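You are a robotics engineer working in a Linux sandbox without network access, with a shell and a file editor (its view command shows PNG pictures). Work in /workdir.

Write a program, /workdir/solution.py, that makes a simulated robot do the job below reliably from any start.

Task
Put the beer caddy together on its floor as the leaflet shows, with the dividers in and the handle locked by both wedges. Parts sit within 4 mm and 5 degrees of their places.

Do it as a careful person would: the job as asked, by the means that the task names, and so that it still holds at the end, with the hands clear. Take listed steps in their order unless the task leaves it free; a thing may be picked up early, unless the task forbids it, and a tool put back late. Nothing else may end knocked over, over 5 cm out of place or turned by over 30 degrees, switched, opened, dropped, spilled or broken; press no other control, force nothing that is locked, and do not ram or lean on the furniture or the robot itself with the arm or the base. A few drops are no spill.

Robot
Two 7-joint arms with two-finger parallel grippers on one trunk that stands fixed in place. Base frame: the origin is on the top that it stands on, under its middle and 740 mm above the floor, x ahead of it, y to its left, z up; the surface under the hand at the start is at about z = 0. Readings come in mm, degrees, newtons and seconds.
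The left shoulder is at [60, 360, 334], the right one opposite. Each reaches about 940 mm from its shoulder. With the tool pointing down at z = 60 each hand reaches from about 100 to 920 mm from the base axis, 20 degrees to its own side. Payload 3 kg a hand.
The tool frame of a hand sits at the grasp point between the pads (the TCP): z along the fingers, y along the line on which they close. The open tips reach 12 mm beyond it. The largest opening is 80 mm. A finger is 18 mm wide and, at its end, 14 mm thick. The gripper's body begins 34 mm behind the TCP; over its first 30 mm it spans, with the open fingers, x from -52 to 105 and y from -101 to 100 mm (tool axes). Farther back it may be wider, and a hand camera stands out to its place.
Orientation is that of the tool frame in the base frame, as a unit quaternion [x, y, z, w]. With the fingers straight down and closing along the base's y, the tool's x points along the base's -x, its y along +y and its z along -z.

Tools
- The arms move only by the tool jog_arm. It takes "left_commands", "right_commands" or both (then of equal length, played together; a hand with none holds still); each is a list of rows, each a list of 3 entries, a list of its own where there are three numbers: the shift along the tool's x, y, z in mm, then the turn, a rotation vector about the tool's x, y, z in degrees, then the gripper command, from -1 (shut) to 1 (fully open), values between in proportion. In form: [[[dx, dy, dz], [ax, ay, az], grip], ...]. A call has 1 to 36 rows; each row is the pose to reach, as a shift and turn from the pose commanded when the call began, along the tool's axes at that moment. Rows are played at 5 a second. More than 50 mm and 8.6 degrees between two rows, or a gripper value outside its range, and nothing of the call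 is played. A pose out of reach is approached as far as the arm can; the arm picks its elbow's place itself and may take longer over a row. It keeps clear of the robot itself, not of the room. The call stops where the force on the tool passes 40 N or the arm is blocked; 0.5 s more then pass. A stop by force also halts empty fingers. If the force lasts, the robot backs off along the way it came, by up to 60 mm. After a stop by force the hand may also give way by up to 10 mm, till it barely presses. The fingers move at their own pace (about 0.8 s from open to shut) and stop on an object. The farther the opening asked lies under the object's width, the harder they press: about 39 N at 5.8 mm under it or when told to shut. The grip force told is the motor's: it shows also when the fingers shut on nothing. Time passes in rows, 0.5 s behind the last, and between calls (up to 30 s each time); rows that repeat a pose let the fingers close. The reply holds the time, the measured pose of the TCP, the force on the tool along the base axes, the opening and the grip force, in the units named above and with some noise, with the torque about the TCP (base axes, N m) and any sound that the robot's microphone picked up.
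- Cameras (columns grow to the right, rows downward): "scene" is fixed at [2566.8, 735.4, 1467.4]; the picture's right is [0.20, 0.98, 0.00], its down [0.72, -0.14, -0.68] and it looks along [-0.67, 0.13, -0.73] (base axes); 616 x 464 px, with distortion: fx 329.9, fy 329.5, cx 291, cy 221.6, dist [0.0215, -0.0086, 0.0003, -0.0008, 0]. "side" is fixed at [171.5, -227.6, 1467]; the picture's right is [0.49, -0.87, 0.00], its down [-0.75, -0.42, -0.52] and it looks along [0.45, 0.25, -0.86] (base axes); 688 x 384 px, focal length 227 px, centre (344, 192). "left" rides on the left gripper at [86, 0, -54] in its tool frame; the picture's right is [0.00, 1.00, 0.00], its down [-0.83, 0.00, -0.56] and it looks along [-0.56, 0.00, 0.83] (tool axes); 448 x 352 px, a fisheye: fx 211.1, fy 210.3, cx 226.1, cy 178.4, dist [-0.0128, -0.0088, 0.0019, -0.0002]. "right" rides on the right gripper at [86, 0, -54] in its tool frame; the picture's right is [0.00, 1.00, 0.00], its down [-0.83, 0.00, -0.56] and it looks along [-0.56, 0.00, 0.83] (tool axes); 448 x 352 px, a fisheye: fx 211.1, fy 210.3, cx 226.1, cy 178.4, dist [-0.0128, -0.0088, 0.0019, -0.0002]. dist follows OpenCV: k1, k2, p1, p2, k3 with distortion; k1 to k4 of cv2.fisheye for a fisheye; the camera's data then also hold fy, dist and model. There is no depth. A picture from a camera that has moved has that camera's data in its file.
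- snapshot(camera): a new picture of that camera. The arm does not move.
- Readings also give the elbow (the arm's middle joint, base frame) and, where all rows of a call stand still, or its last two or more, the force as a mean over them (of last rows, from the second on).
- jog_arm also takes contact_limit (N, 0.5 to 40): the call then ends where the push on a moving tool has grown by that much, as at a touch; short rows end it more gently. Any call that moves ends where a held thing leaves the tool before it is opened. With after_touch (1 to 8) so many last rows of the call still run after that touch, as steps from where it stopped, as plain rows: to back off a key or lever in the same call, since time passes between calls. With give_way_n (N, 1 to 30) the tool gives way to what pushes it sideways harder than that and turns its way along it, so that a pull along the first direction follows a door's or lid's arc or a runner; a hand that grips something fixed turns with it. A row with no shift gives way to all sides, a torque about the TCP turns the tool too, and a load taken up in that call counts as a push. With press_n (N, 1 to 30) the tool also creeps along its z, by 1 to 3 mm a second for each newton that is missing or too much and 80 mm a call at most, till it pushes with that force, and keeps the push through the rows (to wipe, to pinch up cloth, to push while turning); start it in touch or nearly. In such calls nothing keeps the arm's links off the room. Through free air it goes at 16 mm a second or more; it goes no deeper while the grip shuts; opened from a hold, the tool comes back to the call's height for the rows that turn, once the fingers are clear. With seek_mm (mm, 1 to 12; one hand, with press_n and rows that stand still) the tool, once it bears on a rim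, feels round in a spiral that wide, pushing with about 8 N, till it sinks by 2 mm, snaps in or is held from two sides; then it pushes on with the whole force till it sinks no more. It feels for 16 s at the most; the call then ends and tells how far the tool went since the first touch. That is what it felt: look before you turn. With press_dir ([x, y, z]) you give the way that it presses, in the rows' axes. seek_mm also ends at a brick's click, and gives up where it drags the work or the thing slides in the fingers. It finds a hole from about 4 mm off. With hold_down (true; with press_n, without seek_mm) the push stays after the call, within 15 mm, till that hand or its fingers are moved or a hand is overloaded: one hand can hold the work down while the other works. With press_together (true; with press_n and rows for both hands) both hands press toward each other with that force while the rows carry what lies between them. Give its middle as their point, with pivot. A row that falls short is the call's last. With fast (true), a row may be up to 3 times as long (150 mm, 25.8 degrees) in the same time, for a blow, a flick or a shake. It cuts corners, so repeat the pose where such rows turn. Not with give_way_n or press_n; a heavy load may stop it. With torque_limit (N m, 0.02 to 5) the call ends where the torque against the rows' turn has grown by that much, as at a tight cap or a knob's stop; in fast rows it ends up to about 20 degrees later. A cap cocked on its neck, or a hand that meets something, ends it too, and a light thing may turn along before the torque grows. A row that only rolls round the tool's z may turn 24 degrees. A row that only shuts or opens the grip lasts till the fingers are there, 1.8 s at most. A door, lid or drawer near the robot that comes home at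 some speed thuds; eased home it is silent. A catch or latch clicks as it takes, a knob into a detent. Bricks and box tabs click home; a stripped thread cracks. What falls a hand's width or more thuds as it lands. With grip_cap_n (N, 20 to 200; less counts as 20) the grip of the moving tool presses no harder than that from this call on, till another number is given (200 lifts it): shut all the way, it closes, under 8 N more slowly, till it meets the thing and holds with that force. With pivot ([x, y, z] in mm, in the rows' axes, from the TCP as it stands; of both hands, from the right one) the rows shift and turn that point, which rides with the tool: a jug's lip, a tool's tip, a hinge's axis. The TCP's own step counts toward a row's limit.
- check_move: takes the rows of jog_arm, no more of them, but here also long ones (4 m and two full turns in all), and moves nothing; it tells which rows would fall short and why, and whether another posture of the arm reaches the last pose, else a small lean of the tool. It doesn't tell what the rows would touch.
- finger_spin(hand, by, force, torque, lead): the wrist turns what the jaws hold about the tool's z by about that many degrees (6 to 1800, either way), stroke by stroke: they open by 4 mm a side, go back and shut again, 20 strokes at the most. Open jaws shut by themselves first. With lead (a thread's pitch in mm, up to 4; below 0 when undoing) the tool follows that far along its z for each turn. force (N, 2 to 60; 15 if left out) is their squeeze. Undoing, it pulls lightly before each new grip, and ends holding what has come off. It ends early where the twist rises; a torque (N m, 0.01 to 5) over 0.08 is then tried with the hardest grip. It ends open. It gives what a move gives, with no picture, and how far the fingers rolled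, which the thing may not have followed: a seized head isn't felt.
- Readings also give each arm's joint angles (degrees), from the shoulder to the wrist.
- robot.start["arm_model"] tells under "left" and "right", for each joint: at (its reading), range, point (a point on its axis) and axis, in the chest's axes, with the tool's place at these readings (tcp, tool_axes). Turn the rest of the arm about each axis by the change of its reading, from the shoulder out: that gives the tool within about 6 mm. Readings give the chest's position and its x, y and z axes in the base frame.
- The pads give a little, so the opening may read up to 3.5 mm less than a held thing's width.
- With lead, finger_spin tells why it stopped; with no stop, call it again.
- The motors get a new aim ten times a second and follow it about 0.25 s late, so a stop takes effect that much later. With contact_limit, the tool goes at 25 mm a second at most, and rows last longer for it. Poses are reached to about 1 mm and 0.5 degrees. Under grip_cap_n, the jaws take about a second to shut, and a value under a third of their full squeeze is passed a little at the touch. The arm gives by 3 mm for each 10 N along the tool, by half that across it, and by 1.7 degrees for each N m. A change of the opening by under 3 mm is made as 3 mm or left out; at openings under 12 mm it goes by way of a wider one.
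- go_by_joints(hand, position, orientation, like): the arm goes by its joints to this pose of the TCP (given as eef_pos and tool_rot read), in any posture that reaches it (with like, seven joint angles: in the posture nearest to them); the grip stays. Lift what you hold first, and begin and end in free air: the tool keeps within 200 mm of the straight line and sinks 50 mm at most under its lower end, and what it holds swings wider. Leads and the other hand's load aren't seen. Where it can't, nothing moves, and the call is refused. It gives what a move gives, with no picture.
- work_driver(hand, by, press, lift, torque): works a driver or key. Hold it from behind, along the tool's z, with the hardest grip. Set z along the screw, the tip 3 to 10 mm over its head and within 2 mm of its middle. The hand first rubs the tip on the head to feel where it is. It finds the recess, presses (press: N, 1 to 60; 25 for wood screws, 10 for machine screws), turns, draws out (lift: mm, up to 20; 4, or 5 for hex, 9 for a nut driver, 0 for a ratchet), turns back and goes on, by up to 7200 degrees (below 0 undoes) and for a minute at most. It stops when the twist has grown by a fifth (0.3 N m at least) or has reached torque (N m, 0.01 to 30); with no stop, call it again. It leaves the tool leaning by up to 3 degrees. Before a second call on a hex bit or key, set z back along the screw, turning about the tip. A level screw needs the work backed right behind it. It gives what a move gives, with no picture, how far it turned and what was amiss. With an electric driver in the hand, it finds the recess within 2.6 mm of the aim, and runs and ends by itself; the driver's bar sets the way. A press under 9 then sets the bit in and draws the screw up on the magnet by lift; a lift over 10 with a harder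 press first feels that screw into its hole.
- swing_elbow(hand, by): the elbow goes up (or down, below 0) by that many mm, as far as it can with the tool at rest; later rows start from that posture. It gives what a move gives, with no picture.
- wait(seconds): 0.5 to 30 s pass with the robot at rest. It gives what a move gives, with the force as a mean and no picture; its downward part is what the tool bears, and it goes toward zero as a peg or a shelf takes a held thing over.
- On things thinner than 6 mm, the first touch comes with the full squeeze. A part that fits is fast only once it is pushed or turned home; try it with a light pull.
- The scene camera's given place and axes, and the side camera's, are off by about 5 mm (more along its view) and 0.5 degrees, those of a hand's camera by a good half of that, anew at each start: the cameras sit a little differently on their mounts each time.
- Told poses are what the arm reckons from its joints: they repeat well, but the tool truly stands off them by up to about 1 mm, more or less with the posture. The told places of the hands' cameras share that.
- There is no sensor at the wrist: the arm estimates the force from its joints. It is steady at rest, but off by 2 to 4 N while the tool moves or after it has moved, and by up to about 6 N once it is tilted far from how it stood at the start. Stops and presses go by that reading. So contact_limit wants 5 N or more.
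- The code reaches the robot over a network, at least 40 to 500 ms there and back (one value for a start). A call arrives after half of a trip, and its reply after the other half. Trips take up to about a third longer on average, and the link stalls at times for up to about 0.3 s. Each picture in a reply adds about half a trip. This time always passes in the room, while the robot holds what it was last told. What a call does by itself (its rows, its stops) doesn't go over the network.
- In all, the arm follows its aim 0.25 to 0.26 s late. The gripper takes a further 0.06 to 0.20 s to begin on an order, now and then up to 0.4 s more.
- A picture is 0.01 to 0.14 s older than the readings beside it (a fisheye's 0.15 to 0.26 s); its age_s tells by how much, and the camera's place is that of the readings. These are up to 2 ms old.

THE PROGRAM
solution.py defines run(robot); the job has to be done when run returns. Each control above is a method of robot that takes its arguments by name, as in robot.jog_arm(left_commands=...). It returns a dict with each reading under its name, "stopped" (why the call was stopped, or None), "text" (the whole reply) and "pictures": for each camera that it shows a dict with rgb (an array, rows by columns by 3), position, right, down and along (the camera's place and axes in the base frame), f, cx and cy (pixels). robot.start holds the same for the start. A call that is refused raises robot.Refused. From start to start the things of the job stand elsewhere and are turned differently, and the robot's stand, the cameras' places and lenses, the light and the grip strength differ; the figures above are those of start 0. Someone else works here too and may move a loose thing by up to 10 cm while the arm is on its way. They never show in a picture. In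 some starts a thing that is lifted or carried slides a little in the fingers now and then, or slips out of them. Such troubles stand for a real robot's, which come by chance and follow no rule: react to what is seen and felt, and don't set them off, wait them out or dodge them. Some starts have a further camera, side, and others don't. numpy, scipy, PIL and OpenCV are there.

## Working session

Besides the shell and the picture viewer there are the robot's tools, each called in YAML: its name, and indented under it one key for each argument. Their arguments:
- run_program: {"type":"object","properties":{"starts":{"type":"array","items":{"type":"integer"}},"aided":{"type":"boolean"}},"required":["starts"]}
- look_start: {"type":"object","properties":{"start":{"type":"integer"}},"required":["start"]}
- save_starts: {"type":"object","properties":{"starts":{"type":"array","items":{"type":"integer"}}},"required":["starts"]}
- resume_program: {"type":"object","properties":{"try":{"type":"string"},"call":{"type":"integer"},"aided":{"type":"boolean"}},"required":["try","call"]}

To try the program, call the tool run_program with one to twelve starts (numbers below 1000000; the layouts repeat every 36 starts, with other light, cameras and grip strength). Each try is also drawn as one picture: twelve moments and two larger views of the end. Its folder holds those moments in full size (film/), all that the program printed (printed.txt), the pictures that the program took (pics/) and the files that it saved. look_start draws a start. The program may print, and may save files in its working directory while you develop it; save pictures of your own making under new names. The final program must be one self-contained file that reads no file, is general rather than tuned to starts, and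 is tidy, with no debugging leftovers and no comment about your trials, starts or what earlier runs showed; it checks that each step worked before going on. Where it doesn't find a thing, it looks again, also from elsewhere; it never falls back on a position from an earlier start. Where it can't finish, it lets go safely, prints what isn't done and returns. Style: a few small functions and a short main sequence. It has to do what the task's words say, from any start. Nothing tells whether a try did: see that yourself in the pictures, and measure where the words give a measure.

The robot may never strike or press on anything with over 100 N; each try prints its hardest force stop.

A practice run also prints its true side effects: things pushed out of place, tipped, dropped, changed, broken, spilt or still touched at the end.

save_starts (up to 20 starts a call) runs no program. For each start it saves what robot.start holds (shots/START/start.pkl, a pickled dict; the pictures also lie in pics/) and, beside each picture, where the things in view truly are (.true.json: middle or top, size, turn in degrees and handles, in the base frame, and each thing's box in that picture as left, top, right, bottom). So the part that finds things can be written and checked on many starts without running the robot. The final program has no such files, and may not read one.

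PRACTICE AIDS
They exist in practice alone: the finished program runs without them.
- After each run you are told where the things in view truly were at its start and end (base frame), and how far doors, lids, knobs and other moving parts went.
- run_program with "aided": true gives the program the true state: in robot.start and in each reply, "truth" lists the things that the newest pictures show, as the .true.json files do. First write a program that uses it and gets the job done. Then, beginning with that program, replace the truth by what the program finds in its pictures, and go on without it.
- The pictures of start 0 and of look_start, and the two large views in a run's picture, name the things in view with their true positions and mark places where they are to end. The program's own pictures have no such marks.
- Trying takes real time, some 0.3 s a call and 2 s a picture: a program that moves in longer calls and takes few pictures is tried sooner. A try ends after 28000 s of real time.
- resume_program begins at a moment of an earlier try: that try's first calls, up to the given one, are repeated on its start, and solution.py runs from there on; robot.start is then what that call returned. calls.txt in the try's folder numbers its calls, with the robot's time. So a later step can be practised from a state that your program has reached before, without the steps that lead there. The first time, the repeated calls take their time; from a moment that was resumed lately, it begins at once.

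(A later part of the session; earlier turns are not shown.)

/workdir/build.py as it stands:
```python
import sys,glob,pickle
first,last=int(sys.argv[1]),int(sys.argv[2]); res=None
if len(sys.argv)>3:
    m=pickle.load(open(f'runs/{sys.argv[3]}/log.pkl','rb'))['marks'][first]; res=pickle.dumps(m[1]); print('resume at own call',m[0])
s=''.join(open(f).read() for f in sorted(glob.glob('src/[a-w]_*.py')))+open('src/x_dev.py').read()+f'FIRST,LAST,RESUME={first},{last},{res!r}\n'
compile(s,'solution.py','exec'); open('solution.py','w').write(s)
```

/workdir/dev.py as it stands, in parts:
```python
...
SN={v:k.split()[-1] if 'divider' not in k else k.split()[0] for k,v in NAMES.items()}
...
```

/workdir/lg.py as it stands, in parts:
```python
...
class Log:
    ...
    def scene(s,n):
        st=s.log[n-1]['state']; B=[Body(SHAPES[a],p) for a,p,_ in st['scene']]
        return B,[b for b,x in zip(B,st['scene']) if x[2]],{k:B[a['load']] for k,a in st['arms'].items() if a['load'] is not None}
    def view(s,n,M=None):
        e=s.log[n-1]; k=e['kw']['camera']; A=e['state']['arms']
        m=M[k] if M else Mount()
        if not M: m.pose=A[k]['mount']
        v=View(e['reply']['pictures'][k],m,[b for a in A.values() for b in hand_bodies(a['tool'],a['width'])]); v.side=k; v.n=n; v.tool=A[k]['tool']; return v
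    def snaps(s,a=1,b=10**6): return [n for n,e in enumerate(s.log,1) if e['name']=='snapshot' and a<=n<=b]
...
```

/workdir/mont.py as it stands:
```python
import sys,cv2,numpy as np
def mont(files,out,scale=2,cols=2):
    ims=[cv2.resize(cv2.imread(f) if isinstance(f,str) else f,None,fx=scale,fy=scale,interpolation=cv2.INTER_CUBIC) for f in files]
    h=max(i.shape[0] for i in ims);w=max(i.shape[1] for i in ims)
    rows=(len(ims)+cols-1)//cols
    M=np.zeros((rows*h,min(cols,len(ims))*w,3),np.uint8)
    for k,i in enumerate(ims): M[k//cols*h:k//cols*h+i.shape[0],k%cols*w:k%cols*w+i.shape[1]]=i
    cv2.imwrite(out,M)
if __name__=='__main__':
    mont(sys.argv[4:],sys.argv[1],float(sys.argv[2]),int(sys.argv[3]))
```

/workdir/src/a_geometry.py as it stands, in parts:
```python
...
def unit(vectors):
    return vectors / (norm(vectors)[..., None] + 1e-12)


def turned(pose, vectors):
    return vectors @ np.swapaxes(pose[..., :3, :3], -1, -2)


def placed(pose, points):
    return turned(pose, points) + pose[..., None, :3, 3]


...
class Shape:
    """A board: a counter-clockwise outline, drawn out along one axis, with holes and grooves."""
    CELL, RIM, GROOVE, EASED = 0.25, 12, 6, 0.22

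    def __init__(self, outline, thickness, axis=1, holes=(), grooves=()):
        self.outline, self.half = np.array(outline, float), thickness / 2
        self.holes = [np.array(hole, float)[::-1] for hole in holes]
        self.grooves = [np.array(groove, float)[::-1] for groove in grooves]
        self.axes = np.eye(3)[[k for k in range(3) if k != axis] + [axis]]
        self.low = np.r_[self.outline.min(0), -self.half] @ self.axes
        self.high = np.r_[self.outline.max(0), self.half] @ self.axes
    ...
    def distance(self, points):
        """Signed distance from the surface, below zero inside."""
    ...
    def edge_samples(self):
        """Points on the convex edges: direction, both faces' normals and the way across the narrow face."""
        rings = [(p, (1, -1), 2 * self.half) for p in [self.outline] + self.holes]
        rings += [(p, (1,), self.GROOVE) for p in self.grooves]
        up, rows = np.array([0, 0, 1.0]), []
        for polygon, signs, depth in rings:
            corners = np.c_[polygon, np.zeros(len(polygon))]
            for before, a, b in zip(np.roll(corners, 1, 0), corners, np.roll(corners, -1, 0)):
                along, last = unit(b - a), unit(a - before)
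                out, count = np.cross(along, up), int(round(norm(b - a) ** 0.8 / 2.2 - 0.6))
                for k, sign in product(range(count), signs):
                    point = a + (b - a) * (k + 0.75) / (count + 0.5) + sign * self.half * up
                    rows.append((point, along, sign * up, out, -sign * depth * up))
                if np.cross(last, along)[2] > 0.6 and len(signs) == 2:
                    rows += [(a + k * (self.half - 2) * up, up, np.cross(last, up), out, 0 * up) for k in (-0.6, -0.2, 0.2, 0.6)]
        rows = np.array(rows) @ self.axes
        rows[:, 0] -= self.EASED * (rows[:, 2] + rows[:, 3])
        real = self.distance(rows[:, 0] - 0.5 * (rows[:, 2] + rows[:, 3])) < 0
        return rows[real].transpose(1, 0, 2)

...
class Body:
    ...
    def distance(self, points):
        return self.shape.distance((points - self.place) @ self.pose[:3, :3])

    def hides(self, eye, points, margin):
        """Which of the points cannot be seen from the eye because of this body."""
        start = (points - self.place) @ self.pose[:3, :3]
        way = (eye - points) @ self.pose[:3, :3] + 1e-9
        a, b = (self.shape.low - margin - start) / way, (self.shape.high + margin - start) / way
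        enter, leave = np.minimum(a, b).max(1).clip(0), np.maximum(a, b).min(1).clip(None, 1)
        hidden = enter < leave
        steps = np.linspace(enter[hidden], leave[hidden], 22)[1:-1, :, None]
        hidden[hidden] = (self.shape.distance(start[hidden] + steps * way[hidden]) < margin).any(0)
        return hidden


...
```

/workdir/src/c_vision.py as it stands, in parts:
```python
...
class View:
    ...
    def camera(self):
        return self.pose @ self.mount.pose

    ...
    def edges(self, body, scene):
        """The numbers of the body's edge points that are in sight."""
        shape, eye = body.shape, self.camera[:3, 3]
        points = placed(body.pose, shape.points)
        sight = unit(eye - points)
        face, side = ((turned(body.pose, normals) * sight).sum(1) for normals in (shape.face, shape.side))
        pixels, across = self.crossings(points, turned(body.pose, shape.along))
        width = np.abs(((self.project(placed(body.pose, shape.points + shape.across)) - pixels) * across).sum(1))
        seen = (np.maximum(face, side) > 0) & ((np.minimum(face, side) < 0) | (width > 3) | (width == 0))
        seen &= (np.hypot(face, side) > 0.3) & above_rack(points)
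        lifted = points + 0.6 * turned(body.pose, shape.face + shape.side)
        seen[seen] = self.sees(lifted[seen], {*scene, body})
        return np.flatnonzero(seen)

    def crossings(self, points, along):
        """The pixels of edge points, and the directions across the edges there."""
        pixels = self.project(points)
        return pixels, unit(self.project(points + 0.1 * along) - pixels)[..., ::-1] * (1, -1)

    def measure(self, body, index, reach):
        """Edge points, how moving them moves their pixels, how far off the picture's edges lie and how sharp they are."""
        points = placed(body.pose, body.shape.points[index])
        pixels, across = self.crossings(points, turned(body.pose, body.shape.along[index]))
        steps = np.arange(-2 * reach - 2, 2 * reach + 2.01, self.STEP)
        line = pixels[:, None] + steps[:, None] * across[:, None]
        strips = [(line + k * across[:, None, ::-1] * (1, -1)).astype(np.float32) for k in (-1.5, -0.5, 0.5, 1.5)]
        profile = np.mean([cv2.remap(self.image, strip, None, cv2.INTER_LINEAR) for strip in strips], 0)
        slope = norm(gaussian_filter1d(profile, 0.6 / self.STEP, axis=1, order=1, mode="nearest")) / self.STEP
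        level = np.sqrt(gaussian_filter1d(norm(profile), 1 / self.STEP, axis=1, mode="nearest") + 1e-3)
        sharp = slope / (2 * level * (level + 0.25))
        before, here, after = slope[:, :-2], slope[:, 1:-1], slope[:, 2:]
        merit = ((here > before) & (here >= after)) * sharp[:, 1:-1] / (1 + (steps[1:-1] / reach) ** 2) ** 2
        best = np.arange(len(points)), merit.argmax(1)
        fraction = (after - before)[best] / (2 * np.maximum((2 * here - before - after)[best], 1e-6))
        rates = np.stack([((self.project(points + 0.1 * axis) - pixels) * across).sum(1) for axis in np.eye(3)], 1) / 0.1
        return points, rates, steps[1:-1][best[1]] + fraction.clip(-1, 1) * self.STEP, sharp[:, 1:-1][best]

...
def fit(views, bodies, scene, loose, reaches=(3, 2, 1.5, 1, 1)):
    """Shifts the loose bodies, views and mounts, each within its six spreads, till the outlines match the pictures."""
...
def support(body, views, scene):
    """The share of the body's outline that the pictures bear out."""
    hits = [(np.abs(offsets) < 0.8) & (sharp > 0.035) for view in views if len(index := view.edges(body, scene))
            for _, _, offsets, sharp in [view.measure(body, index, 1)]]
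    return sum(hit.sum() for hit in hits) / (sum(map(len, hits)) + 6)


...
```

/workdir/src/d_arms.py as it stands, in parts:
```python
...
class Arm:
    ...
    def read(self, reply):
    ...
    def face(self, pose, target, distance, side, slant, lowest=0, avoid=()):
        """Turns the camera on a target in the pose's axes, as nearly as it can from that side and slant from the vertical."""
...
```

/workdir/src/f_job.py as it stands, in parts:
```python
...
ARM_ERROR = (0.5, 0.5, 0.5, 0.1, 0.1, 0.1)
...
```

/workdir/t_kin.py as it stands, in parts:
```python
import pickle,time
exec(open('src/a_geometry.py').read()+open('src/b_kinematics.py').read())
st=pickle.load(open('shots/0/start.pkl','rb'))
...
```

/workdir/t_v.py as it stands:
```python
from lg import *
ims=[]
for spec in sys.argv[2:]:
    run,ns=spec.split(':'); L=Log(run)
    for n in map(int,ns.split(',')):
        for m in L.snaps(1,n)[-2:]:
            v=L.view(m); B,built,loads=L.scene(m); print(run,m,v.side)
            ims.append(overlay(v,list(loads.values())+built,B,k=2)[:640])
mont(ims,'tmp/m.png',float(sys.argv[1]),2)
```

```bash
cd /workdir; python build.py 0 14; cat >> solution.py <<'EOF'
SKIP={557: range(2,8), 542: range(2,11), 485: range(2,11), 571: range(2,8)}
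EOF
nohup nice -n 19 python t_fake.py 0 24 28 18 6 7 > tmp/fbg.txt 2>&1 &
```

```text
(no output)
```

run_program:
  starts: [2,3,4,5]

```text
start 2: the program ran to its end; ended at 334 s after 202 calls; force stops 0; side effects: cd long is still touched; picture: runs/015_start2/film.png
truly, at the start (base frame, mm): end panel middle [850.0, -300.0, 145.0], turned 90.0 degrees; side slat middle [820.0, -110.0, 23.0], turned -90.0 degrees; side slat middle [782.0, -110.0, 23.0], turned -90.0 degrees; side slat middle [744.0, -110.0, 23.0], turned -90.0 degrees; short divider middle [875.0, -130.0, 49.0], turned -90.0 degrees; walnut wedge middle [730.0, -285.0, 36.0], turned 0.0 degrees; end panel middle [270.0, -300.0, 145.0], turned 90.0 degrees; side slat middle [376.0, -110.0, 23.0], turned -90.0 degrees; side slat middle [338.0, -110.0, 23.0], turned -90.0 degrees; side slat middle [300.0, -110.0, 23.0], turned -90.0 degrees; short divider middle [921.0, -130.0, 49.0], turned -90.0 degrees; walnut wedge middle [389.0, -285.0, 36.0], turned 180.0 degrees; long divider middle [225.0, -120.0, 52.0], turned -90.0 degrees; handle bar middle [557.0, -29.0, 9.0], turned -176.0 degrees; caddy leaflet middle [578.0, -424.0, 133.0], turned -179.0 degrees; caddy floor middle [560.0, -165.0, 9.0], turned 180.0 degrees
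truly, at the end (base frame, mm): end panel middle [668.0, -166.0, 143.0], turned 180.0 degrees; side slat middle [820.0, -110.0, 23.0], turned -90.0 degrees; side slat middle [782.0, -110.0, 23.0], turned -90.0 degrees; side slat middle [744.0, -110.0, 23.0], turned -90.0 degrees; short divider middle [875.0, -130.0, 49.0], turned -90.0 degrees; walnut wedge middle [730.0, -285.0, 36.0], turned 0.0 degrees; end panel middle [452.0, -164.0, 143.0], turned 0.0 degrees; side slat middle [376.0, -110.0, 23.0], turned -90.0 degrees; side slat middle [338.0, -110.0, 23.0], turned -90.0 degrees; side slat middle [300.0, -110.0, 23.0], turned -90.0 degrees; short divider middle [921.0, -130.0, 49.0], turned -90.0 degrees; walnut wedge middle [389.0, -285.0, 36.0], turned 180.0 degrees; long divider middle [562.0, -166.0, 66.0], turned 180.0 degrees; handle bar middle [557.0, -29.0, 9.0], turned -176.0 degrees; caddy floor middle [560.0, -165.0, 9.0], turned 180.0 degrees; caddy leaflet middle [578.0, -424.0, 133.0], turned -179.0 degrees
0.48, 0.47] in hand 0.54 [ 0.2  0.5  0.1  0.6 -1.0 -0.1] lean [-0.2, -0.4]
stop 0 nudge [ 0.0 -1.0  0.0] free False [-0.7 -0.5  0.0] out 8.7 sway [0.0 0.0] pose [ 0.1 -0.0  6.4  0.9 -1.3  0.0]
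  #192 stopped in row 5 (right hand): the force on the tool changed by as much as was asked; the commanded pose now lies on the row's line, as far along as the tool got
[0.54, 0.49, 0.45] in hand 0.57 [-0.7 -0.4  0.3 -0.1  0.4  0.2] lean [0.3, -0.2]
stop 0 nudge [1.0 0.0 1.0] free False [-1.1 -1.3  0.1] out 8.5 sway [0.0 0.0] pose [0.6 0.5 8.3 0.1 0.1 0.0]
  #198 stopped in row 4 (right hand): the force on the tool changed by as much as was asked; the commanded pose now lies on the row's line, as far along as the tool got
[0.53, 0.48, 0.42] in hand 0.5 [-0.3  0.4  0.5  0.3  0.2 -0.0] lean [0.2, -0.4]
stop 0 nudge [-1.0  0.0 -1.0] free False [-1.0  0.2  0.1] out 8.8 sway [0.0 0.0] pose [-1.3  0.5  8.3  0.7  0.3  0.1]
TROUBLE the long divider does not go in
Traceback (most recent call last):
  File "solution.py", line 1255, in run
    job.mount(step)
    ~~~~~~~~~^^^^^^
  File "solution.py", line 1209, in mount
    return self.carry(hold.arm, step)
           ~~~~~~~~~~^^^^^^^^^^^^^^^^
  File "solution.py", line 1186, in carry
    return self.insert(puts[0], step)
           ~~~~~~~~~~~^^^^^^^^^^^^^^^
  File "solution.py", line 1148, in insert
    raise Trouble(f"the {step.name} does not go in")
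<run_path>.Trouble: the long divider does not go in

cpu 78 cores 2 
----------------------------------------------------------------------------------------------------------------------------------------------------------------------------------------------------------------------------------------------------------------------------------------------------------------------------------------------------------------------------------------------------------------------------------------------------------------------------------------------------------------------------------------------------------------------------------------------------------------------------------------------------------------------------------------------------------------------------------------------------------------------------------------------------------------------------------------------------------------------------------------------------------------------------------------------------------------------------------------------------------------------------------------------------------------

start 3: the program ran to its end; ended at 292 s after 202 calls; force stops 0; side effects: cd handle is still touched; picture: runs/015_start3/film.png
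truly, at the start (base frame, mm): end panel middle [850.0, -300.0, 145.0], turned 90.0 degrees; side slat middle [820.0, -110.0, 23.0], turned -90.0 degrees; side slat middle [782.0, -110.0, 23.0], turned -90.0 degrees; side slat middle [744.0, -110.0, 23.0], turned -90.0 degrees; short divider middle [875.0, -130.0, 49.0], turned -90.0 degrees; walnut wedge middle [730.0, -285.0, 36.0], turned 0.0 degrees; end panel middle [270.0, -300.0, 145.0], turned 90.0 degrees; side slat middle [376.0, -110.0, 23.0], turned -90.0 degrees; side slat middle [338.0, -110.0, 23.0], turned -90.0 degrees; side slat middle [265.0, -93.0, 19.0], turned -89.0 degrees; short divider middle [921.0, -130.0, 49.0], turned -90.0 degrees; walnut wedge middle [389.0, -285.0, 36.0], turned 180.0 degrees; long divider middle [225.0, -120.0, 52.0], turned -90.0 degrees; handle bar middle [583.0, 8.0, 9.0], turned -177.0 degrees; caddy leaflet middle [572.0, -437.0, 133.0], turned 180.0 degrees; caddy floor middle [560.0, -165.0, 9.0], turned 180.0 degrees
truly, at the end (base frame, mm): end panel middle [668.0, -166.0, 143.0], turned 180.0 degrees; side slat middle [820.0, -110.0, 23.0], turned -90.0 degrees; side slat middle [782.0, -110.0, 23.0], turned -90.0 degrees; side slat middle [744.0, -110.0, 23.0], turned -90.0 degrees; short divider middle [875.0, -130.0, 49.0], turned -90.0 degrees; walnut wedge middle [730.0, -285.0, 36.0], turned 0.0 degrees; end panel middle [452.0, -165.0, 143.0], turned 0.0 degrees; side slat middle [376.0, -110.0, 23.0], turned -90.0 degrees; side slat middle [338.0, -110.0, 23.0], turned -90.0 degrees; side slat middle [265.0, -93.0, 19.0], turned -89.0 degrees; short divider middle [921.0, -130.0, 49.0], turned -90.0 degrees; long divider middle [225.0,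 -120.0, 52.0], turned -90.0 degrees; handle bar middle [818.0, -166.0, 250.0], turned 0.0 degrees; caddy floor middle [560.0, -165.0, 9.0], turned 180.0 degrees; caddy leaflet middle [572.0, -437.0, 133.0], turned 180.0 degrees; green plug middle [1032.0, -88.0, 8.0], turned 90.0 degrees
5.7 sway [ 7.6 -1.2] pose [-245.7   -0.7   -1.0    0.0   -0.1    0.2]
[0.65, 0.63, 0.63] in hand 0.65 [-0.3 -0.1  0.1 -0.1 -0.1 -0.0] lean [-1.9, -0.3]
stop 246 nudge [0.0 1.0 0.0] free True [ 0.4  2.0 -0.8] out 245.8 sway [ 7.6 -1.2] pose [-245.7    0.6   -0.6   -0.1   -0.2    0.2]
[0.63, 0.63, 0.55] in hand 0.67 [ 0.3 -0.0  0.1  0.2  0.0  0.0] lean [-1.9, -0.2]
stop 246 nudge [ 0.0 -1.0  0.0] free True [-0.5  0.7  0.0] out 245.7 sway [ 7.6 -0.6] pose [-245.6   -1.2   -0.7    0.0   -0.2    0.2]
[0.65, 0.62, 0.6] in hand 0.66 [-0.2  0.2 -0.1  0.3  0.0 -0.1] lean [-1.8, -0.2]
stop 246 nudge [1.0 0.0 1.0] free True [ 0.9  1.5 -0.6] out 245.8 sway [ 7.4 -0.6] pose [-245.8    0.0    0.4    0.3   -0.1    0.1]
[0.66, 0.61, 0.59] in hand 0.66 [ 0.1 -0.1 -0.3  0.0  0.0  0.0] lean [-2.3, -0.2]
stop 246 nudge [-1.0  0.0 -1.0] free True [-0.4  0.3 -1.4] out 245.2 sway [ 9.5 -0.6] pose [-245.2   -0.2   -1.8    0.4   -0.1    0.2]
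TROUBLE the handle does not go in
Traceback (most recent call last):
  File "solution.py", line 1255, in run
    job.mount(step)
    ~~~~~~~~~^^^^^^
  File "solution.py", line 1209, in mount
    return self.carry(hold.arm, step)
           ~~~~~~~~~~^^^^^^^^^^^^^^^^
  File "solution.py", line 1186, in carry
    return self.insert(puts[0], step)
           ~~~~~~~~~~~^^^^^^^^^^^^^^^
  File "solution.py", line 1148, in insert
    raise Trouble(f"the {step.name} does not go in")
<run_path>.Trouble: the handle does not go in

cpu 53 cores 2 
----------------------------------------------------------------------------------------------------------------------------------------------------------------------------------------------------------------------------------------------------------------------------------------------------------------------------------------------------------------------------------------------------------------------------------------------------------------------------------------------------------------------------------------------------------------------------------------------------------------------------------------------------------------------------------------------------------------------------------------------------------------------------------------------------------------------------------------------------------------------------------------------------------------------------------------------------------------------------------------------------------------------------------------------------------------

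start 4: the program ran to its end; ended at 434 s after 241 calls; force stops 0; side effects: none; picture: runs/015_start4/film.png
truly, at the start (base frame, mm): end panel middle [850.0, -300.0, 145.0], turned 90.0 degrees; side slat middle [820.0, -110.0, 23.0], turned -90.0 degrees; side slat middle [782.0, -110.0, 23.0], turned -90.0 degrees; side slat middle [744.0, -110.0, 23.0], turned -90.0 degrees; short divider middle [875.0, -130.0, 49.0], turned -90.0 degrees; walnut wedge middle [730.0, -285.0, 36.0], turned 0.0 degrees; end panel middle [270.0, -300.0, 145.0], turned 90.0 degrees; side slat middle [376.0, -110.0, 23.0], turned -90.0 degrees; side slat middle [338.0, -110.0, 23.0], turned -90.0 degrees; side slat middle [300.0, -110.0, 23.0], turned -90.0 degrees; short divider middle [921.0, -130.0, 49.0], turned -90.0 degrees; walnut wedge middle [390.0, -285.0, 36.0], turned -180.0 degrees; long divider middle [225.0, -120.0, 52.0], turned -90.0 degrees; handle bar middle [556.0, -22.0, 9.0], turned -175.0 degrees; caddy leaflet middle [583.0, -428.0, 133.0], turned 179.0 degrees; caddy floor middle [560.0, -165.0, 9.0], turned 180.0 degrees
truly, at the end (base frame, mm): end panel middle [668.0, -166.0, 143.0], turned 180.0 degrees; side slat middle [820.0, -110.0, 23.0], turned -90.0 degrees; side slat middle [782.0, -110.0, 23.0], turned -90.0 degrees; side slat middle [744.0, -110.0, 23.0], turned -90.0 degrees; short divider middle [875.0, -130.0, 49.0], turned -90.0 degrees; walnut wedge middle [730.0, -285.0, 36.0], turned 0.0 degrees; end panel middle [452.0, -164.0, 143.0], turned 0.0 degrees; side slat middle [376.0, -110.0, 23.0], turned -90.0 degrees; side slat middle [338.0, -110.0, 23.0], turned -90.0 degrees; side slat middle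 [300.0, -110.0, 23.0], turned -90.0 degrees; short divider middle [921.0, -130.0, 49.0], turned -90.0 degrees; long divider middle [225.0, -120.0, 52.0], turned -90.0 degrees; handle bar middle [556.0, -22.0, 9.0], turned -175.0 degrees
1
again [ 781.5 -109.9   22.4] 0.89
again [ 819.2 -109.5   23.0] 0.91
again [ 299.5 -109.8   24.3] 0.9
again [ 743.4 -109.7   22.8] 0.8
again [ 227.2 -119.8   51.2] 0.72
again [ 874.8 -130.1   48.2] 0.85
again [ 921.1 -130.5   48.6] 0.81
again [ 390.4 -285.0   35.4] 0.77
again [ 731.1 -285.7   34.9] 0.64
TROUBLE no handle can be gripped
again [ 582.6 -408.3  136.8] 0.99
again [554.9 -21.8   8.0] 0.98
again [ 375.4 -109.8   23.1] 0.95
again [ 337.7 -110.0   23.8] 0.94
again [ 781.6 -110.0   22.4] 0.9
again [ 819.3 -109.4   23.1] 0.9
again [ 299.9 -109.6   24.7] 0.93
again [ 743.6 -109.8   22.5] 0.81
again [ 227.4 -119.7   51.4] 0.72
again [ 874.8 -130.4   48.4] 0.88
again [ 921.0 -130.7   48.5] 0.75
again [ 389.2 -285.5   35.3] 0.73
again [ 730.8 -285.6   34.6] 0.6
TROUBLE no handle can be gripped
again [ 582.7 -408.4  136.8] 0.99
again [555.1 -21.7   7.5] 0.98
again [ 375.5 -109.7   23.0] 0.95
again [ 337.7 -109.3   23.8] 0.94
again [ 781.7 -109.8   22.4] 0.89
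again [ 819.3 -109.4   22.9] 0.9
again [ 300.1 -109.4   25.1] 0.93
again [ 743.6 -109.8   22.4] 0.8
again [ 228.0 -119.5   52.2] 0.76
again [ 874.8 -130.2   48.3] 0.89
again [ 921.2 -130.4   48.5] 0.77
again [ 389.7 -285.0   35.0] 0.7
again [ 730.7 -285.7   34.1] 0.59
Traceback (most recent call last):
  File "solution.py", line 1255, in run
    job.mount(step)
    ~~~~~~~~~^^^^^^
  File "solution.py", line 1215, in mount
    raise Trouble("gave up")
<run_path>.Trouble: gave up

cpu 52 cores 2 
----------------------------------------------------------------------------------------------------------------------------------------------------------------------------------------------------------------------------------------------------------------------------------------------------------------------------------------------------------------------------------------------------------------------------------------------------------------------------------------------------------------------------------------------------------------------------------------------------------------------------------------------------------------------------------------------------------------------------------------------------------------------------------------------------------------------------------------------------------------------------------------------------------------------------------------------------------------------------------------------------------------------------------------------------------------

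start 5: the program ran to its end; ended at 516 s after 319 calls; force stops 0; side effects: none; picture: runs/015_start5/film.png
truly, at the start (base frame, mm): end panel middle [850.0, -300.0, 145.0], turned 90.0 degrees; side slat middle [820.0, -110.0, 23.0], turned -90.0 degrees; side slat middle [782.0, -110.0, 23.0], turned -90.0 degrees; side slat middle [744.0, -110.0, 23.0], turned -90.0 degrees; short divider middle [875.0, -130.0, 49.0], turned -90.0 degrees; walnut wedge middle [730.0, -285.0, 36.0], turned 0.0 degrees; end panel middle [270.0, -300.0, 145.0], turned 90.0 degrees; side slat middle [376.0, -110.0, 23.0], turned -90.0 degrees; side slat middle [338.0, -110.0, 23.0], turned -90.0 degrees; side slat middle [261.0, -155.0, 19.0], turned -90.0 degrees; short divider middle [921.0, -130.0, 49.0], turned -90.0 degrees; walnut wedge middle [390.0, -285.0, 36.0], turned -180.0 degrees; long divider middle [225.0, -120.0, 52.0], turned -90.0 degrees; handle bar middle [564.0, -19.0, 9.0], turned 176.0 degrees; caddy leaflet middle [608.0, -425.0, 133.0], turned -179.0 degrees; caddy floor middle [560.0, -165.0, 9.0], turned 180.0 degrees
truly, at the end (base frame, mm): end panel middle [668.0, -165.0, 143.0], turned 180.0 degrees; side slat middle [820.0, -110.0, 23.0], turned -90.0 degrees; side slat middle [782.0, -110.0, 23.0], turned -90.0 degrees; side slat middle [744.0, -110.0, 23.0], turned -90.0 degrees; short divider middle [595.0, -165.0, 63.0], turned -90.0 degrees; walnut wedge middle [730.0, -285.0, 36.0], turned 0.0 degrees; end panel middle [452.0, -165.0, 143.0], turned 0.0 degrees; side slat middle [376.0, -110.0, 23.0], turned -90.0 degrees; side slat middle [338.0, -110.0, 23.0], turned -90.0 degrees; side slat middle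 [261.0, -155.0, 19.0], turned -90.0 degrees; short divider middle [921.0, -129.0, 49.0], turned -90.0 degrees; long divider middle [561.0, -165.0, 60.0], turned 180.0 degrees; handle bar middle [564.0, -19.0, 9.0], turned 176.0 degrees
6] 0.93
again [ 338.1 -109.7   23.7] 0.92
again [ 819.9 -110.2   22.7] 0.91
again [ 922.3 -129.8   48.5] 0.7
again [ 389.8 -284.0   35.5] 0.72
again [ 730.7 -285.2   35.1] 0.7
[0.65, 0.61, 0.36] pick right [ 922.3 -129.8   48.5] moved [-0.3 -0.8 -0.0 -0.1  0.0 -0.4]
width 13.3 force [-13.9  -2.1   4.6]
TROUBLE the fingers missed the part
again [ 607.7 -405.7  136.8] 0.99
again [563.6 -19.3   7.0] 0.98
again [ 744.2 -109.6   22.0] 0.9
again [ 376.2 -109.9   23.3] 0.94
again [ 782.1 -109.7   22.4] 0.91
again [ 262.3 -154.1   21.0] 0.92
again [ 338.4 -109.9   23.9] 0.91
again [ 820.0 -110.0   22.5] 0.92
again [ 922.5 -129.7   48.4] 0.74
again [ 389.4 -283.5   35.7] 0.64
again [ 731.1 -285.7   35.2] 0.71
[0.65, 0.42, 0.41] pick right [ 922.5 -129.7   48.4] moved [-0.3 -0.9 -0.0 -0.0 -0.0 -0.1]
width 13.8 force [-13.9  -4.2   5.9]
TROUBLE the fingers missed the part
again [ 607.7 -405.5  137.0] 0.99
again [563.9 -19.4   6.8] 0.98
again [ 744.3 -109.9   22.0] 0.9
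again [ 376.2 -109.7   23.4] 0.93
again [ 782.2 -109.9   22.3] 0.91
again [ 262.2 -153.7   21.2] 0.93
again [ 338.4 -109.8   24.2] 0.93
again [ 819.9 -110.1   22.9] 0.91
again [ 922.5 -129.7   48.4] 0.74
again [ 389.9 -282.9   35.9] 0.69
again [ 730.9 -285.7   35.4] 0.73
Traceback (most recent call last):
  File "solution.py", line 1255, in run
    job.mount(step)
    ~~~~~~~~~^^^^^^
  File "solution.py", line 1215, in mount
    raise Trouble("gave up")
<run_path>.Trouble: gave up

cpu 74 cores 2 
----------------------------------------------------------------------------------------------------------------------------------------------------------------------------------------------------------------------------------------------------------------------------------------------------------------------------------------------------------------------------------------------------------------------------------------------------------------------------------------------------------------------------------------------------------------------------------------------------------------------------------------------------------------------------------------------------------------------------------------------------------------------------------------------------------------------------------------------------------------------------------------------------------------------------------------------------------------------------------------------------------------------------------------------------------------
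```

```bash
cd /workdir; cat > p.sh <<'EOF'
#!/bin/bash
# p.sh RUN FROMSTEP [lines]
sed -n "/== step $2 /,\$p" runs/$1/printed.txt | grep -v "^again" | sed 's/the force on the tool changed by as much as was asked.*/touch/; s/; the commanded pose.*//' | cut -c1-190 | head -${3:-30}
EOF
chmod +x p.sh; ./p.sh 015_start2 8 16; echo; ./p.sh 015_start5 8 34; echo; ./p.sh 015_start3 11 24; python t_v.py 0.8 015_start2:146 015_start3:148
```

```text
== step 8 long divider call 121 clock 223.8 cpu 62
[0.72, 0.5, 0.4] pick right [ 225.5 -119.7   53.2] moved [ 0.1  1.6 -0.1  0.1  0.0  0.0]
width 4.7 force [ 0.4  0.2 -1.3]
[0.6, 0.45, 0.34] in hand 0.65 [-0.1  1.0 -0.7  0.6 -0.5 -0.0] lean [-0.2, -0.3]
[0.54, 0.53, 0.45] in hand 0.56 [-0.9 -1.2  0.7 -1.1  0.3  0.1] lean [0.7, -0.2]
stop 10 nudge [0.0 0.0 0.0] free True [-0.2 -1.3 -0.7] out 10.6 sway [0.0 0.0] pose [-0.8 -1.5 10.3 -1.1  0.1  0.1]
  #144 stopped in row 4 (right hand): touch
[0.55, 0.45, 0.45] in hand 0.55 [-0.5  0.2  0.6  0.3  0.5  0.1] lean [-0.5, -0.3]
stop 0 nudge [0.0 0.0 0.0] free False [-0.9 -0.6  0.7] out 7.3 sway [0.0 0.0] pose [-0.5  0.3  6.6  0.3  0.4  0.1]
  #150 stopped in row 6 (right hand): touch
[0.53, 0.41, 0.4] in hand 0.54 [ 0.2 -0.2 -0.3 -0.2 -0.2 -0.0] lean [0.0, -0.4]
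stop 0 nudge [0.0 0.0 0.0] free False [-1.9 -1.5 -0.2] out 5.5 sway [0.0 0.0] pose [-0.5 -0.0  5.3 -0.3 -0.1  0.2]
  #156 stopped in row 5 (right hand): touch
[0.59, 0.47, 0.44] in hand 0.59 [-0.1  0.1  1.3  0.3 -0.4 -0.1] lean [0.0, -0.4]
stop 0 nudge [0.0 0.5 0.0] free False [-1.6 -1.4  0.5] out 7.9 sway [0.0 0.0] pose [-0.3  0.3  7.1  0.4 -0.4  0.1]
  #162 stopped in row 5 (right hand): touch

== step 8 long divider call 121 clock 190.9 cpu 38
[0.7, 0.26, 0.24] pick right [ 225.1 -120.1   51.1] moved [-0.0  0.5 -0.0 -0.0 -0.0  0.1]
width 4.6 force [-2.3  0.9  2.3]
in hand 0.74 [ 0.6  0.8  0.6  0.3 -0.1  0.1] lean [-0.4, -0.2]
[0.65, 0.57, 0.57] in hand 0.65 [-1.0  0.4  0.7  0.3  0.7  0.1] lean [-0.0, -0.6]
stop 10 nudge [0.0 0.0 0.0] free True [-3.1 -0.8  2.0] out 11.7 sway [0.0 0.0] pose [-1.1  0.7 10.5  0.4  0.7  0.1]
  #144 stopped in row 6 (right hand): touch
[0.55, 0.5, 0.48] in hand 0.54 [ 0.5 -0.3 -0.3 -0.3 -0.5 -0.0] lean [-0.2, -0.6]
stop 0 nudge [0.0 0.0 0.0] free False [-2.7 -1.0  1.2] out 4.0 sway [0.0 0.0] pose [ 0.2  0.0  3.2 -0.1 -0.5  0.1]
[0.59, 0.5, 0.42] in hand 0.59 [ 0.0  0.0  0.3  0.0 -0.2 -0.0] lean [-2.5, -0.5]
stop 0 nudge [0.0 0.0 0.0] free True [-1.0 -0.2  2.9] out 0.6 sway [0.2 0.0] pose [-0.3  0.1  0.4  0.2 -0.1  0.1]
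placed [-0.8 -0.1  0.9 -0.3 -0.0  0.0] 0.7 [-0.6  0.6]
== step 9 short divider call 159 clock 259.4 cpu 49
[0.76, 0.4, 0.32] pick right [ 874.2 -129.9   49.8] moved [-0.0 -0.2 -0.1 -0.2  0.0  0.2]
width 4.8 force [-8.8 -1.5  3.0]
[0.45, 0.42, 0.41] in hand 0.5 [-1.0 -0.5 -0.2 -0.2  0.0 -0.6] lean [-0.0, 0.2]
[0.5, 0.49, 0.48] in hand 0.54 [-0.5 -0.1  1.2 -0.2 -1.0 -0.5] lean [-0.2, 0.5]
stop 120 nudge [0.0 0.0 0.0] free True [-2.1 -3.4 -0.7] out 121.4 sway [0.0 0.0] pose [ -0.9  -0.2 120.5  -0.3  -0.8  -0.5]
[0.6, 0.55, 0.5] in hand 0.59 [ 0.4 -1.2 -0.1 -0.1 -2.0 -0.2] lean [-0.0, 0.0]
stop 92 nudge [0.0 0.0 0.0] free True [-1.3 -1.7  0.1] out 94.3 sway [0.0 0.0] pose [ 0.3 -1.5 91.8 -0.1 -2.1 -0.2]
[0.53, 0.49, 0.48] in hand 0.53 [-0.2  0.1  0.9  0.3 -0.2 -0.4] lean [-0.0, 0.2]
stop 75 nudge [0.0 0.0 0.0] free True [-3.5 -2.6  0.1] out 75.9 sway [0.0 0.0] pose [-0.6 -0.3 75.6  0.1 -0.2 -0.6]
[0.62, 0.55, 0.46] in hand 0.6 [-0.3  1.0 -0.4 -0.2 -0.7  1.6] lean [-0.0, 0.0]
stop 34 nudge [0.0 0.0 0.0] free True [ 0.9 -2.2  0.4] out 35.0 sway [0.0 0.0] pose [-0.2  0.5 33.9 -0.1 -0.9  1.3]
placed [ 0.3 -0.3  2.4 -0.2 -0.7 -0.3] 0.87 [ 0.0 -1.4]
  #204 stopped in row 9 (right hand): touch
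pressed [-1.9  0.4  1.7] [-0.4  0.5  4.8  0.0 -0.2 -0.1]
placed [ 0.2 -0.3  0.7  0.3  0.6 -0.2] 0.76 [0.0 2.1]
== step 10 short divider call 209 clock 336.7 cpu 60
[0.72, 0.69, 0.52] pick right [ 920.9 -130.0   49.6] moved [-0.6 -1.3 -0.1 -0.4 -0.0  0.3]
width 13.1 force [-12.4  -2.5   3.7]
TROUBLE the fingers missed the part
[0.65, 0.61, 0.36] pick right [ 922.3 -129.8   48.5] moved [-0.3 -0.8 -0.0 -0.1  0.0 -0.4]
width 13.3 force [-13.9  -2.1   4.6]

== step 11 handle call 121 clock 195.9 cpu 43
[0.86] pick right [582.2   7.5   8.9] moved [ 0.0  0.2 -0.1  0.0  0.0 -0.1]
width 19.6 force [-1.4 -0.2  1.2]
[0.72, 0.7, 0.65] in hand 0.68 [ 1.1 -0.8 -5.6 -2.5 -2.4  0.2] lean [0.1, -0.2]
in hand 0.72 [-1.5  0.1 -0.6 -1.0 -0.5 -0.6] lean [0.1, -0.3]
stop 259 nudge [0.0 0.0 0.0] free True [-0.6  1.7  0.1] out 260.1 sway [-0.6 -1.2] pose [-259.9    0.2   -0.8   -1.1   -0.5   -0.5]
[0.69, 0.61, 0.54] in hand 0.69 [ 0.1  0.2  0.7 -0.4  0.2  0.1] lean [-1.9, -0.2]
stop 246 nudge [0.0 0.0 0.0] free True [-0.4  1.2  0.1] out 245.3 sway [ 7.6 -0.6] pose [-245.3    0.1    0.0   -0.4   -0.0    0.1]
[0.66, 0.61, 0.58] in hand 0.65 [ 0.3 -0.1 -0.6 -0.6 -0.0  0.0] lean [-2.1, -0.2]
stop 246 nudge [0.0 0.0 0.0] free True [-1.1  1.1  1.1] out 244.9 sway [ 8.9 -0.6] pose [-244.9   -0.6   -0.8   -0.5   -0.1    0.1]
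[0.67, 0.62, 0.53] in hand 0.67 [-0.3 -0.4 -0.1 -0.2 -0.1  0.2] lean [-1.9, -0.2]
stop 246 nudge [0.0 0.5 0.0] free True [-1.3  0.5 -0.1] out 245.6 sway [ 7.6 -0.6] pose [-245.5    0.2   -0.2   -0.2   -0.2    0.2]
[0.69, 0.62, 0.6] in hand 0.7 [-0.0  0.4 -0.3 -0.2 -0.0 -0.1] lean [-1.9, -0.3]
stop 246 nudge [ 0.0 -0.5  0.0] free True [-0.3  1.0 -1.0] out 245.5 sway [ 7.6 -1.2] pose [-245.5   -1.0   -0.1   -0.4   -0.0    0.2]
[0.65, 0.62, 0.6] in hand 0.65 [ 0.3 -0.0  0.1  0.2 -0.0 -0.0] lean [-1.9, -0.3]
stop 246 nudge [0.5 0.0 0.5] free True [ 0.6  1.8 -0.2] out 245.7 sway [ 7.6 -1.2] pose [-245.6   -0.2    0.5    0.4   -0.1    0.1]
[0.64, 0.62, 0.61] in hand 0.64 [-0.1 -0.3  0.2 -0.4  0.0  0.1] lean [-1.9, -0.3]
stop 246 nudge [-0.5  0.0 -0.5] free True [-1.2  1.1  0.0] out 245.7 sway [ 7.6 -1.2] pose [-245.7   -0.7   -1.0    0.0   -0.1    0.2]
[0.65, 0.63, 0.63] in hand 0.65 [-0.3 -0.1  0.1 -0.1 -0.1 -0.0] lean [-1.9, -0.3]
stop 246 nudge [0.0 1.0 0.0] free True [ 0.4  2.0 -0.8] out 245.8 sway [ 7.6 -1.2] pose [-245.7    0.6   -0.6   -0.1   -0.2    0.2]
[0.63, 0.63, 0.55] in hand 0.67 [ 0.3 -0.0  0.1  0.2  0.0  0.0] lean [-1.9, -0.2]
stop 246 nudge [ 0.0 -1.0  0.0] free True [-0.5  0.7  0.0] out 245.7 sway [ 7.6 -0.6] pose [-245.6   -1.2   -0.7    0.0   -0.2    0.2]
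[0.65, 0.62, 0.6] in hand 0.66 [-0.2  0.2 -0.1  0.3  0.0 -0.1] lean [-1.8, -0.2]
stop 246 nudge [1.0 0.0 1.0] free True [ 0.9  1.5 -0.6] out 245.8 sway [ 7.4 -0.6] pose [-245.8    0.0    0.4    0.3   -0.1    0.1]
015_start2 142 left
015_start2 146 right
015_start3 146 right
015_start3 147 left
```

```bash
cd /workdir; python t_v.py 1 015_start2:148 015_start3:149
```

```text
015_start2 146 right
015_start2 147 left
015_start3 146 right
015_start3 147 left
```

View /workdir/tmp/m.png

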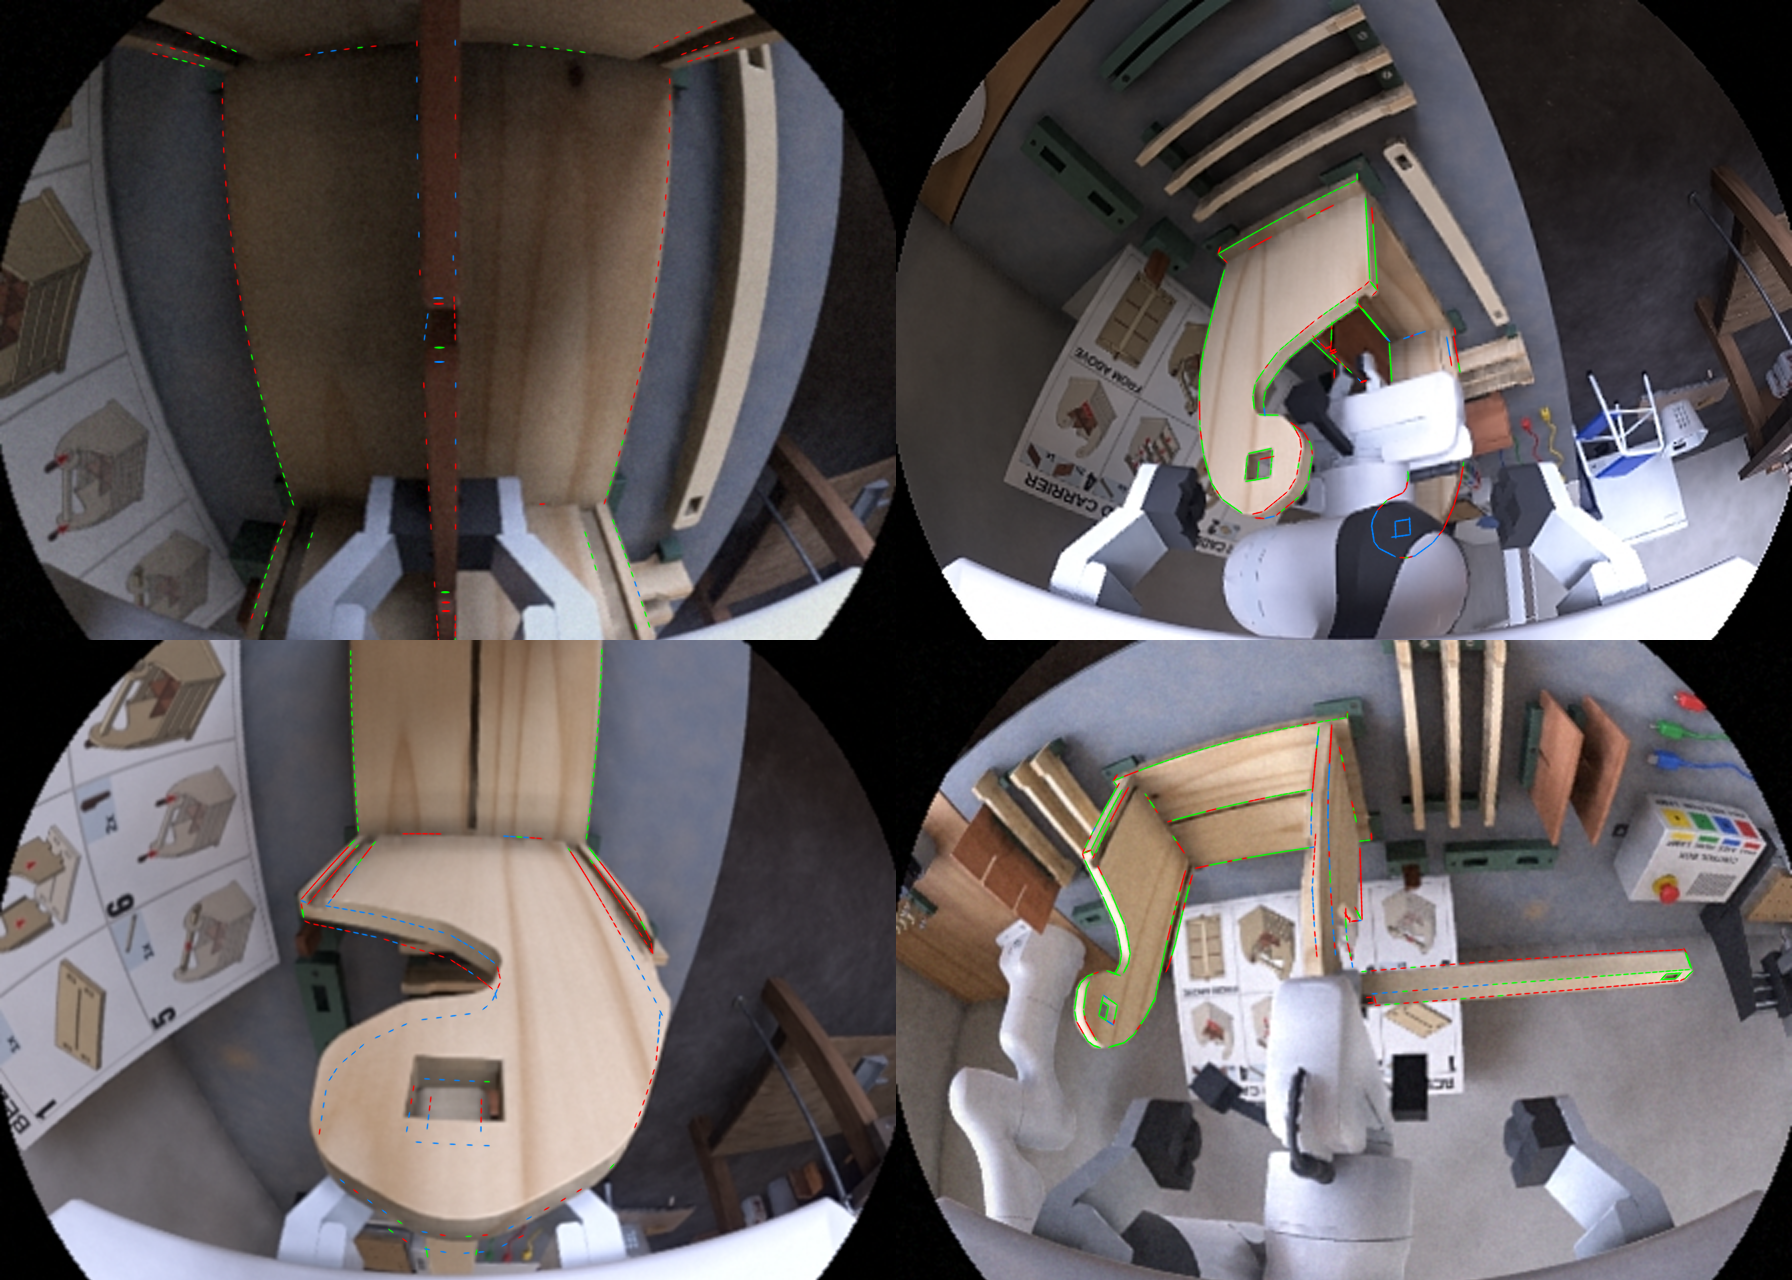

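```bash
cd /workdir; python - <<'EOF'
p='src/a_geometry.py'; s=open(p).read()
s=s.replace("CELL, RIM, GROOVE, EASED = 0.25, 12, 6, 0.22","CELL, RIM, GROOVE, ROUNDED = 0.25, 12, 6, 0.75")
s=s.replace("        rows[:, 0] -= self.EASED * (rows[:, 2] + rows[:, 3])\n","")
s=s.replace("self.distance(rows[:, 0] - 0.5 * (rows[:, 2] + rows[:, 3])) < 0","self.distance(rows[:, 0] - 0.7 * (rows[:, 2] + rows[:, 3])) < 0")
s=s.replace('''    def hides(self, eye, points, margin):''','''    def rims(self, eye, index):
        """Where the rounded edges of these numbers appear to run, seen from the eye."""
        points = placed(self.pose, self.shape.points[index])
        normals = turned(self.pose, np.array([self.shape.face[index], self.shape.side[index]]))
        facing = (normals * (eye - points)).sum(2, keepdims=True)
        outward = (normals * np.where((facing > 0).all(0), 1, np.abs(facing[::-1]))).sum(0)
        return points + self.shape.ROUNDED * (unit(outward) - normals.sum(0))

    def hides(self, eye, points, margin):''')
open(p,'w').write(s)
p='src/c_vision.py'; s=open(p).read()
s=s.replace("        points = placed(body.pose, body.shape.points[index])\n        pixels, across = self.crossings(points, turned(body.pose, body.shape.along[index]))","        points = body.rims(self.camera[:3, 3], index)\n        pixels, across = self.crossings(points, turned(body.pose, body.shape.along[index]))")
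s=s.replace("lifted = points + 0.6 *","lifted = points + 0.4 *")
open(p,'w').write(s)
EOF
cat > t_r.py <<'EOF'
from lg import *
import dev,collections
dev.print=lambda *a,**k:None
R=collections.defaultdict(list)
for run in sys.argv[1:]:
    L=Log(run); S=[m for m in L.snaps() if 'measure' in L.log[m-1]['where']][::2]
    for m in S[::2]:
      for r in (0,0.4,0.75,1.1):
        Shape.ROUNDED=r
        V=[L.view(m),L.view(m+1)]; B,built,loads=L.scene(m); part=loads[V[0].side]
        fit(V,built+[part],B,{part:(1,)*6}|{v:ARM_ERROR for v in V},(3,2,1.5,1,1))
        R[SN[part.shape],r].append([support(part,[v],B) for v in V]+[support(built[0],V,B)])
for k in sorted(R): print(k,np.mean(R[k],0),len(R[k]))
EOF
python t_r.py 015_start2 015_start3 015_start5 014_start1
```

```text
('bar', 0) [0.34 0.67 0.88] 6
('bar', 0.4) [0.36 0.68 0.88] 6
('bar', 0.75) [0.36 0.68 0.88] 6
('bar', 1.1) [0.31 0.69 0.89] 6
('long', 0) [0.43 0.66 0.83] 8
('long', 0.4) [0.4  0.65 0.83] 8
('long', 0.75) [0.41 0.65 0.82] 8
('long', 1.1) [0.45 0.67 0.82] 8
('panel', 0) [0.79 0.78 0.93] 16
('panel', 0.4) [0.8  0.78 0.94] 16
('panel', 0.75) [0.8  0.77 0.94] 16
('panel', 1.1) [0.8  0.76 0.93] 16
('short', 0) [0.63 0.62 0.85] 3
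('short', 0.4) [0.66 0.61 0.86] 3
('short', 0.75) [0.65 0.59 0.86] 3
('short', 1.1) [0.64 0.59 0.86] 3
('slat', 0) [0.66 0.75 0.7 ] 18
('slat', 0.4) [0.68 0.75 0.69] 18
('slat', 0.75) [0.7  0.75 0.68] 18
('slat', 1.1) [0.71 0.74 0.68] 18
```

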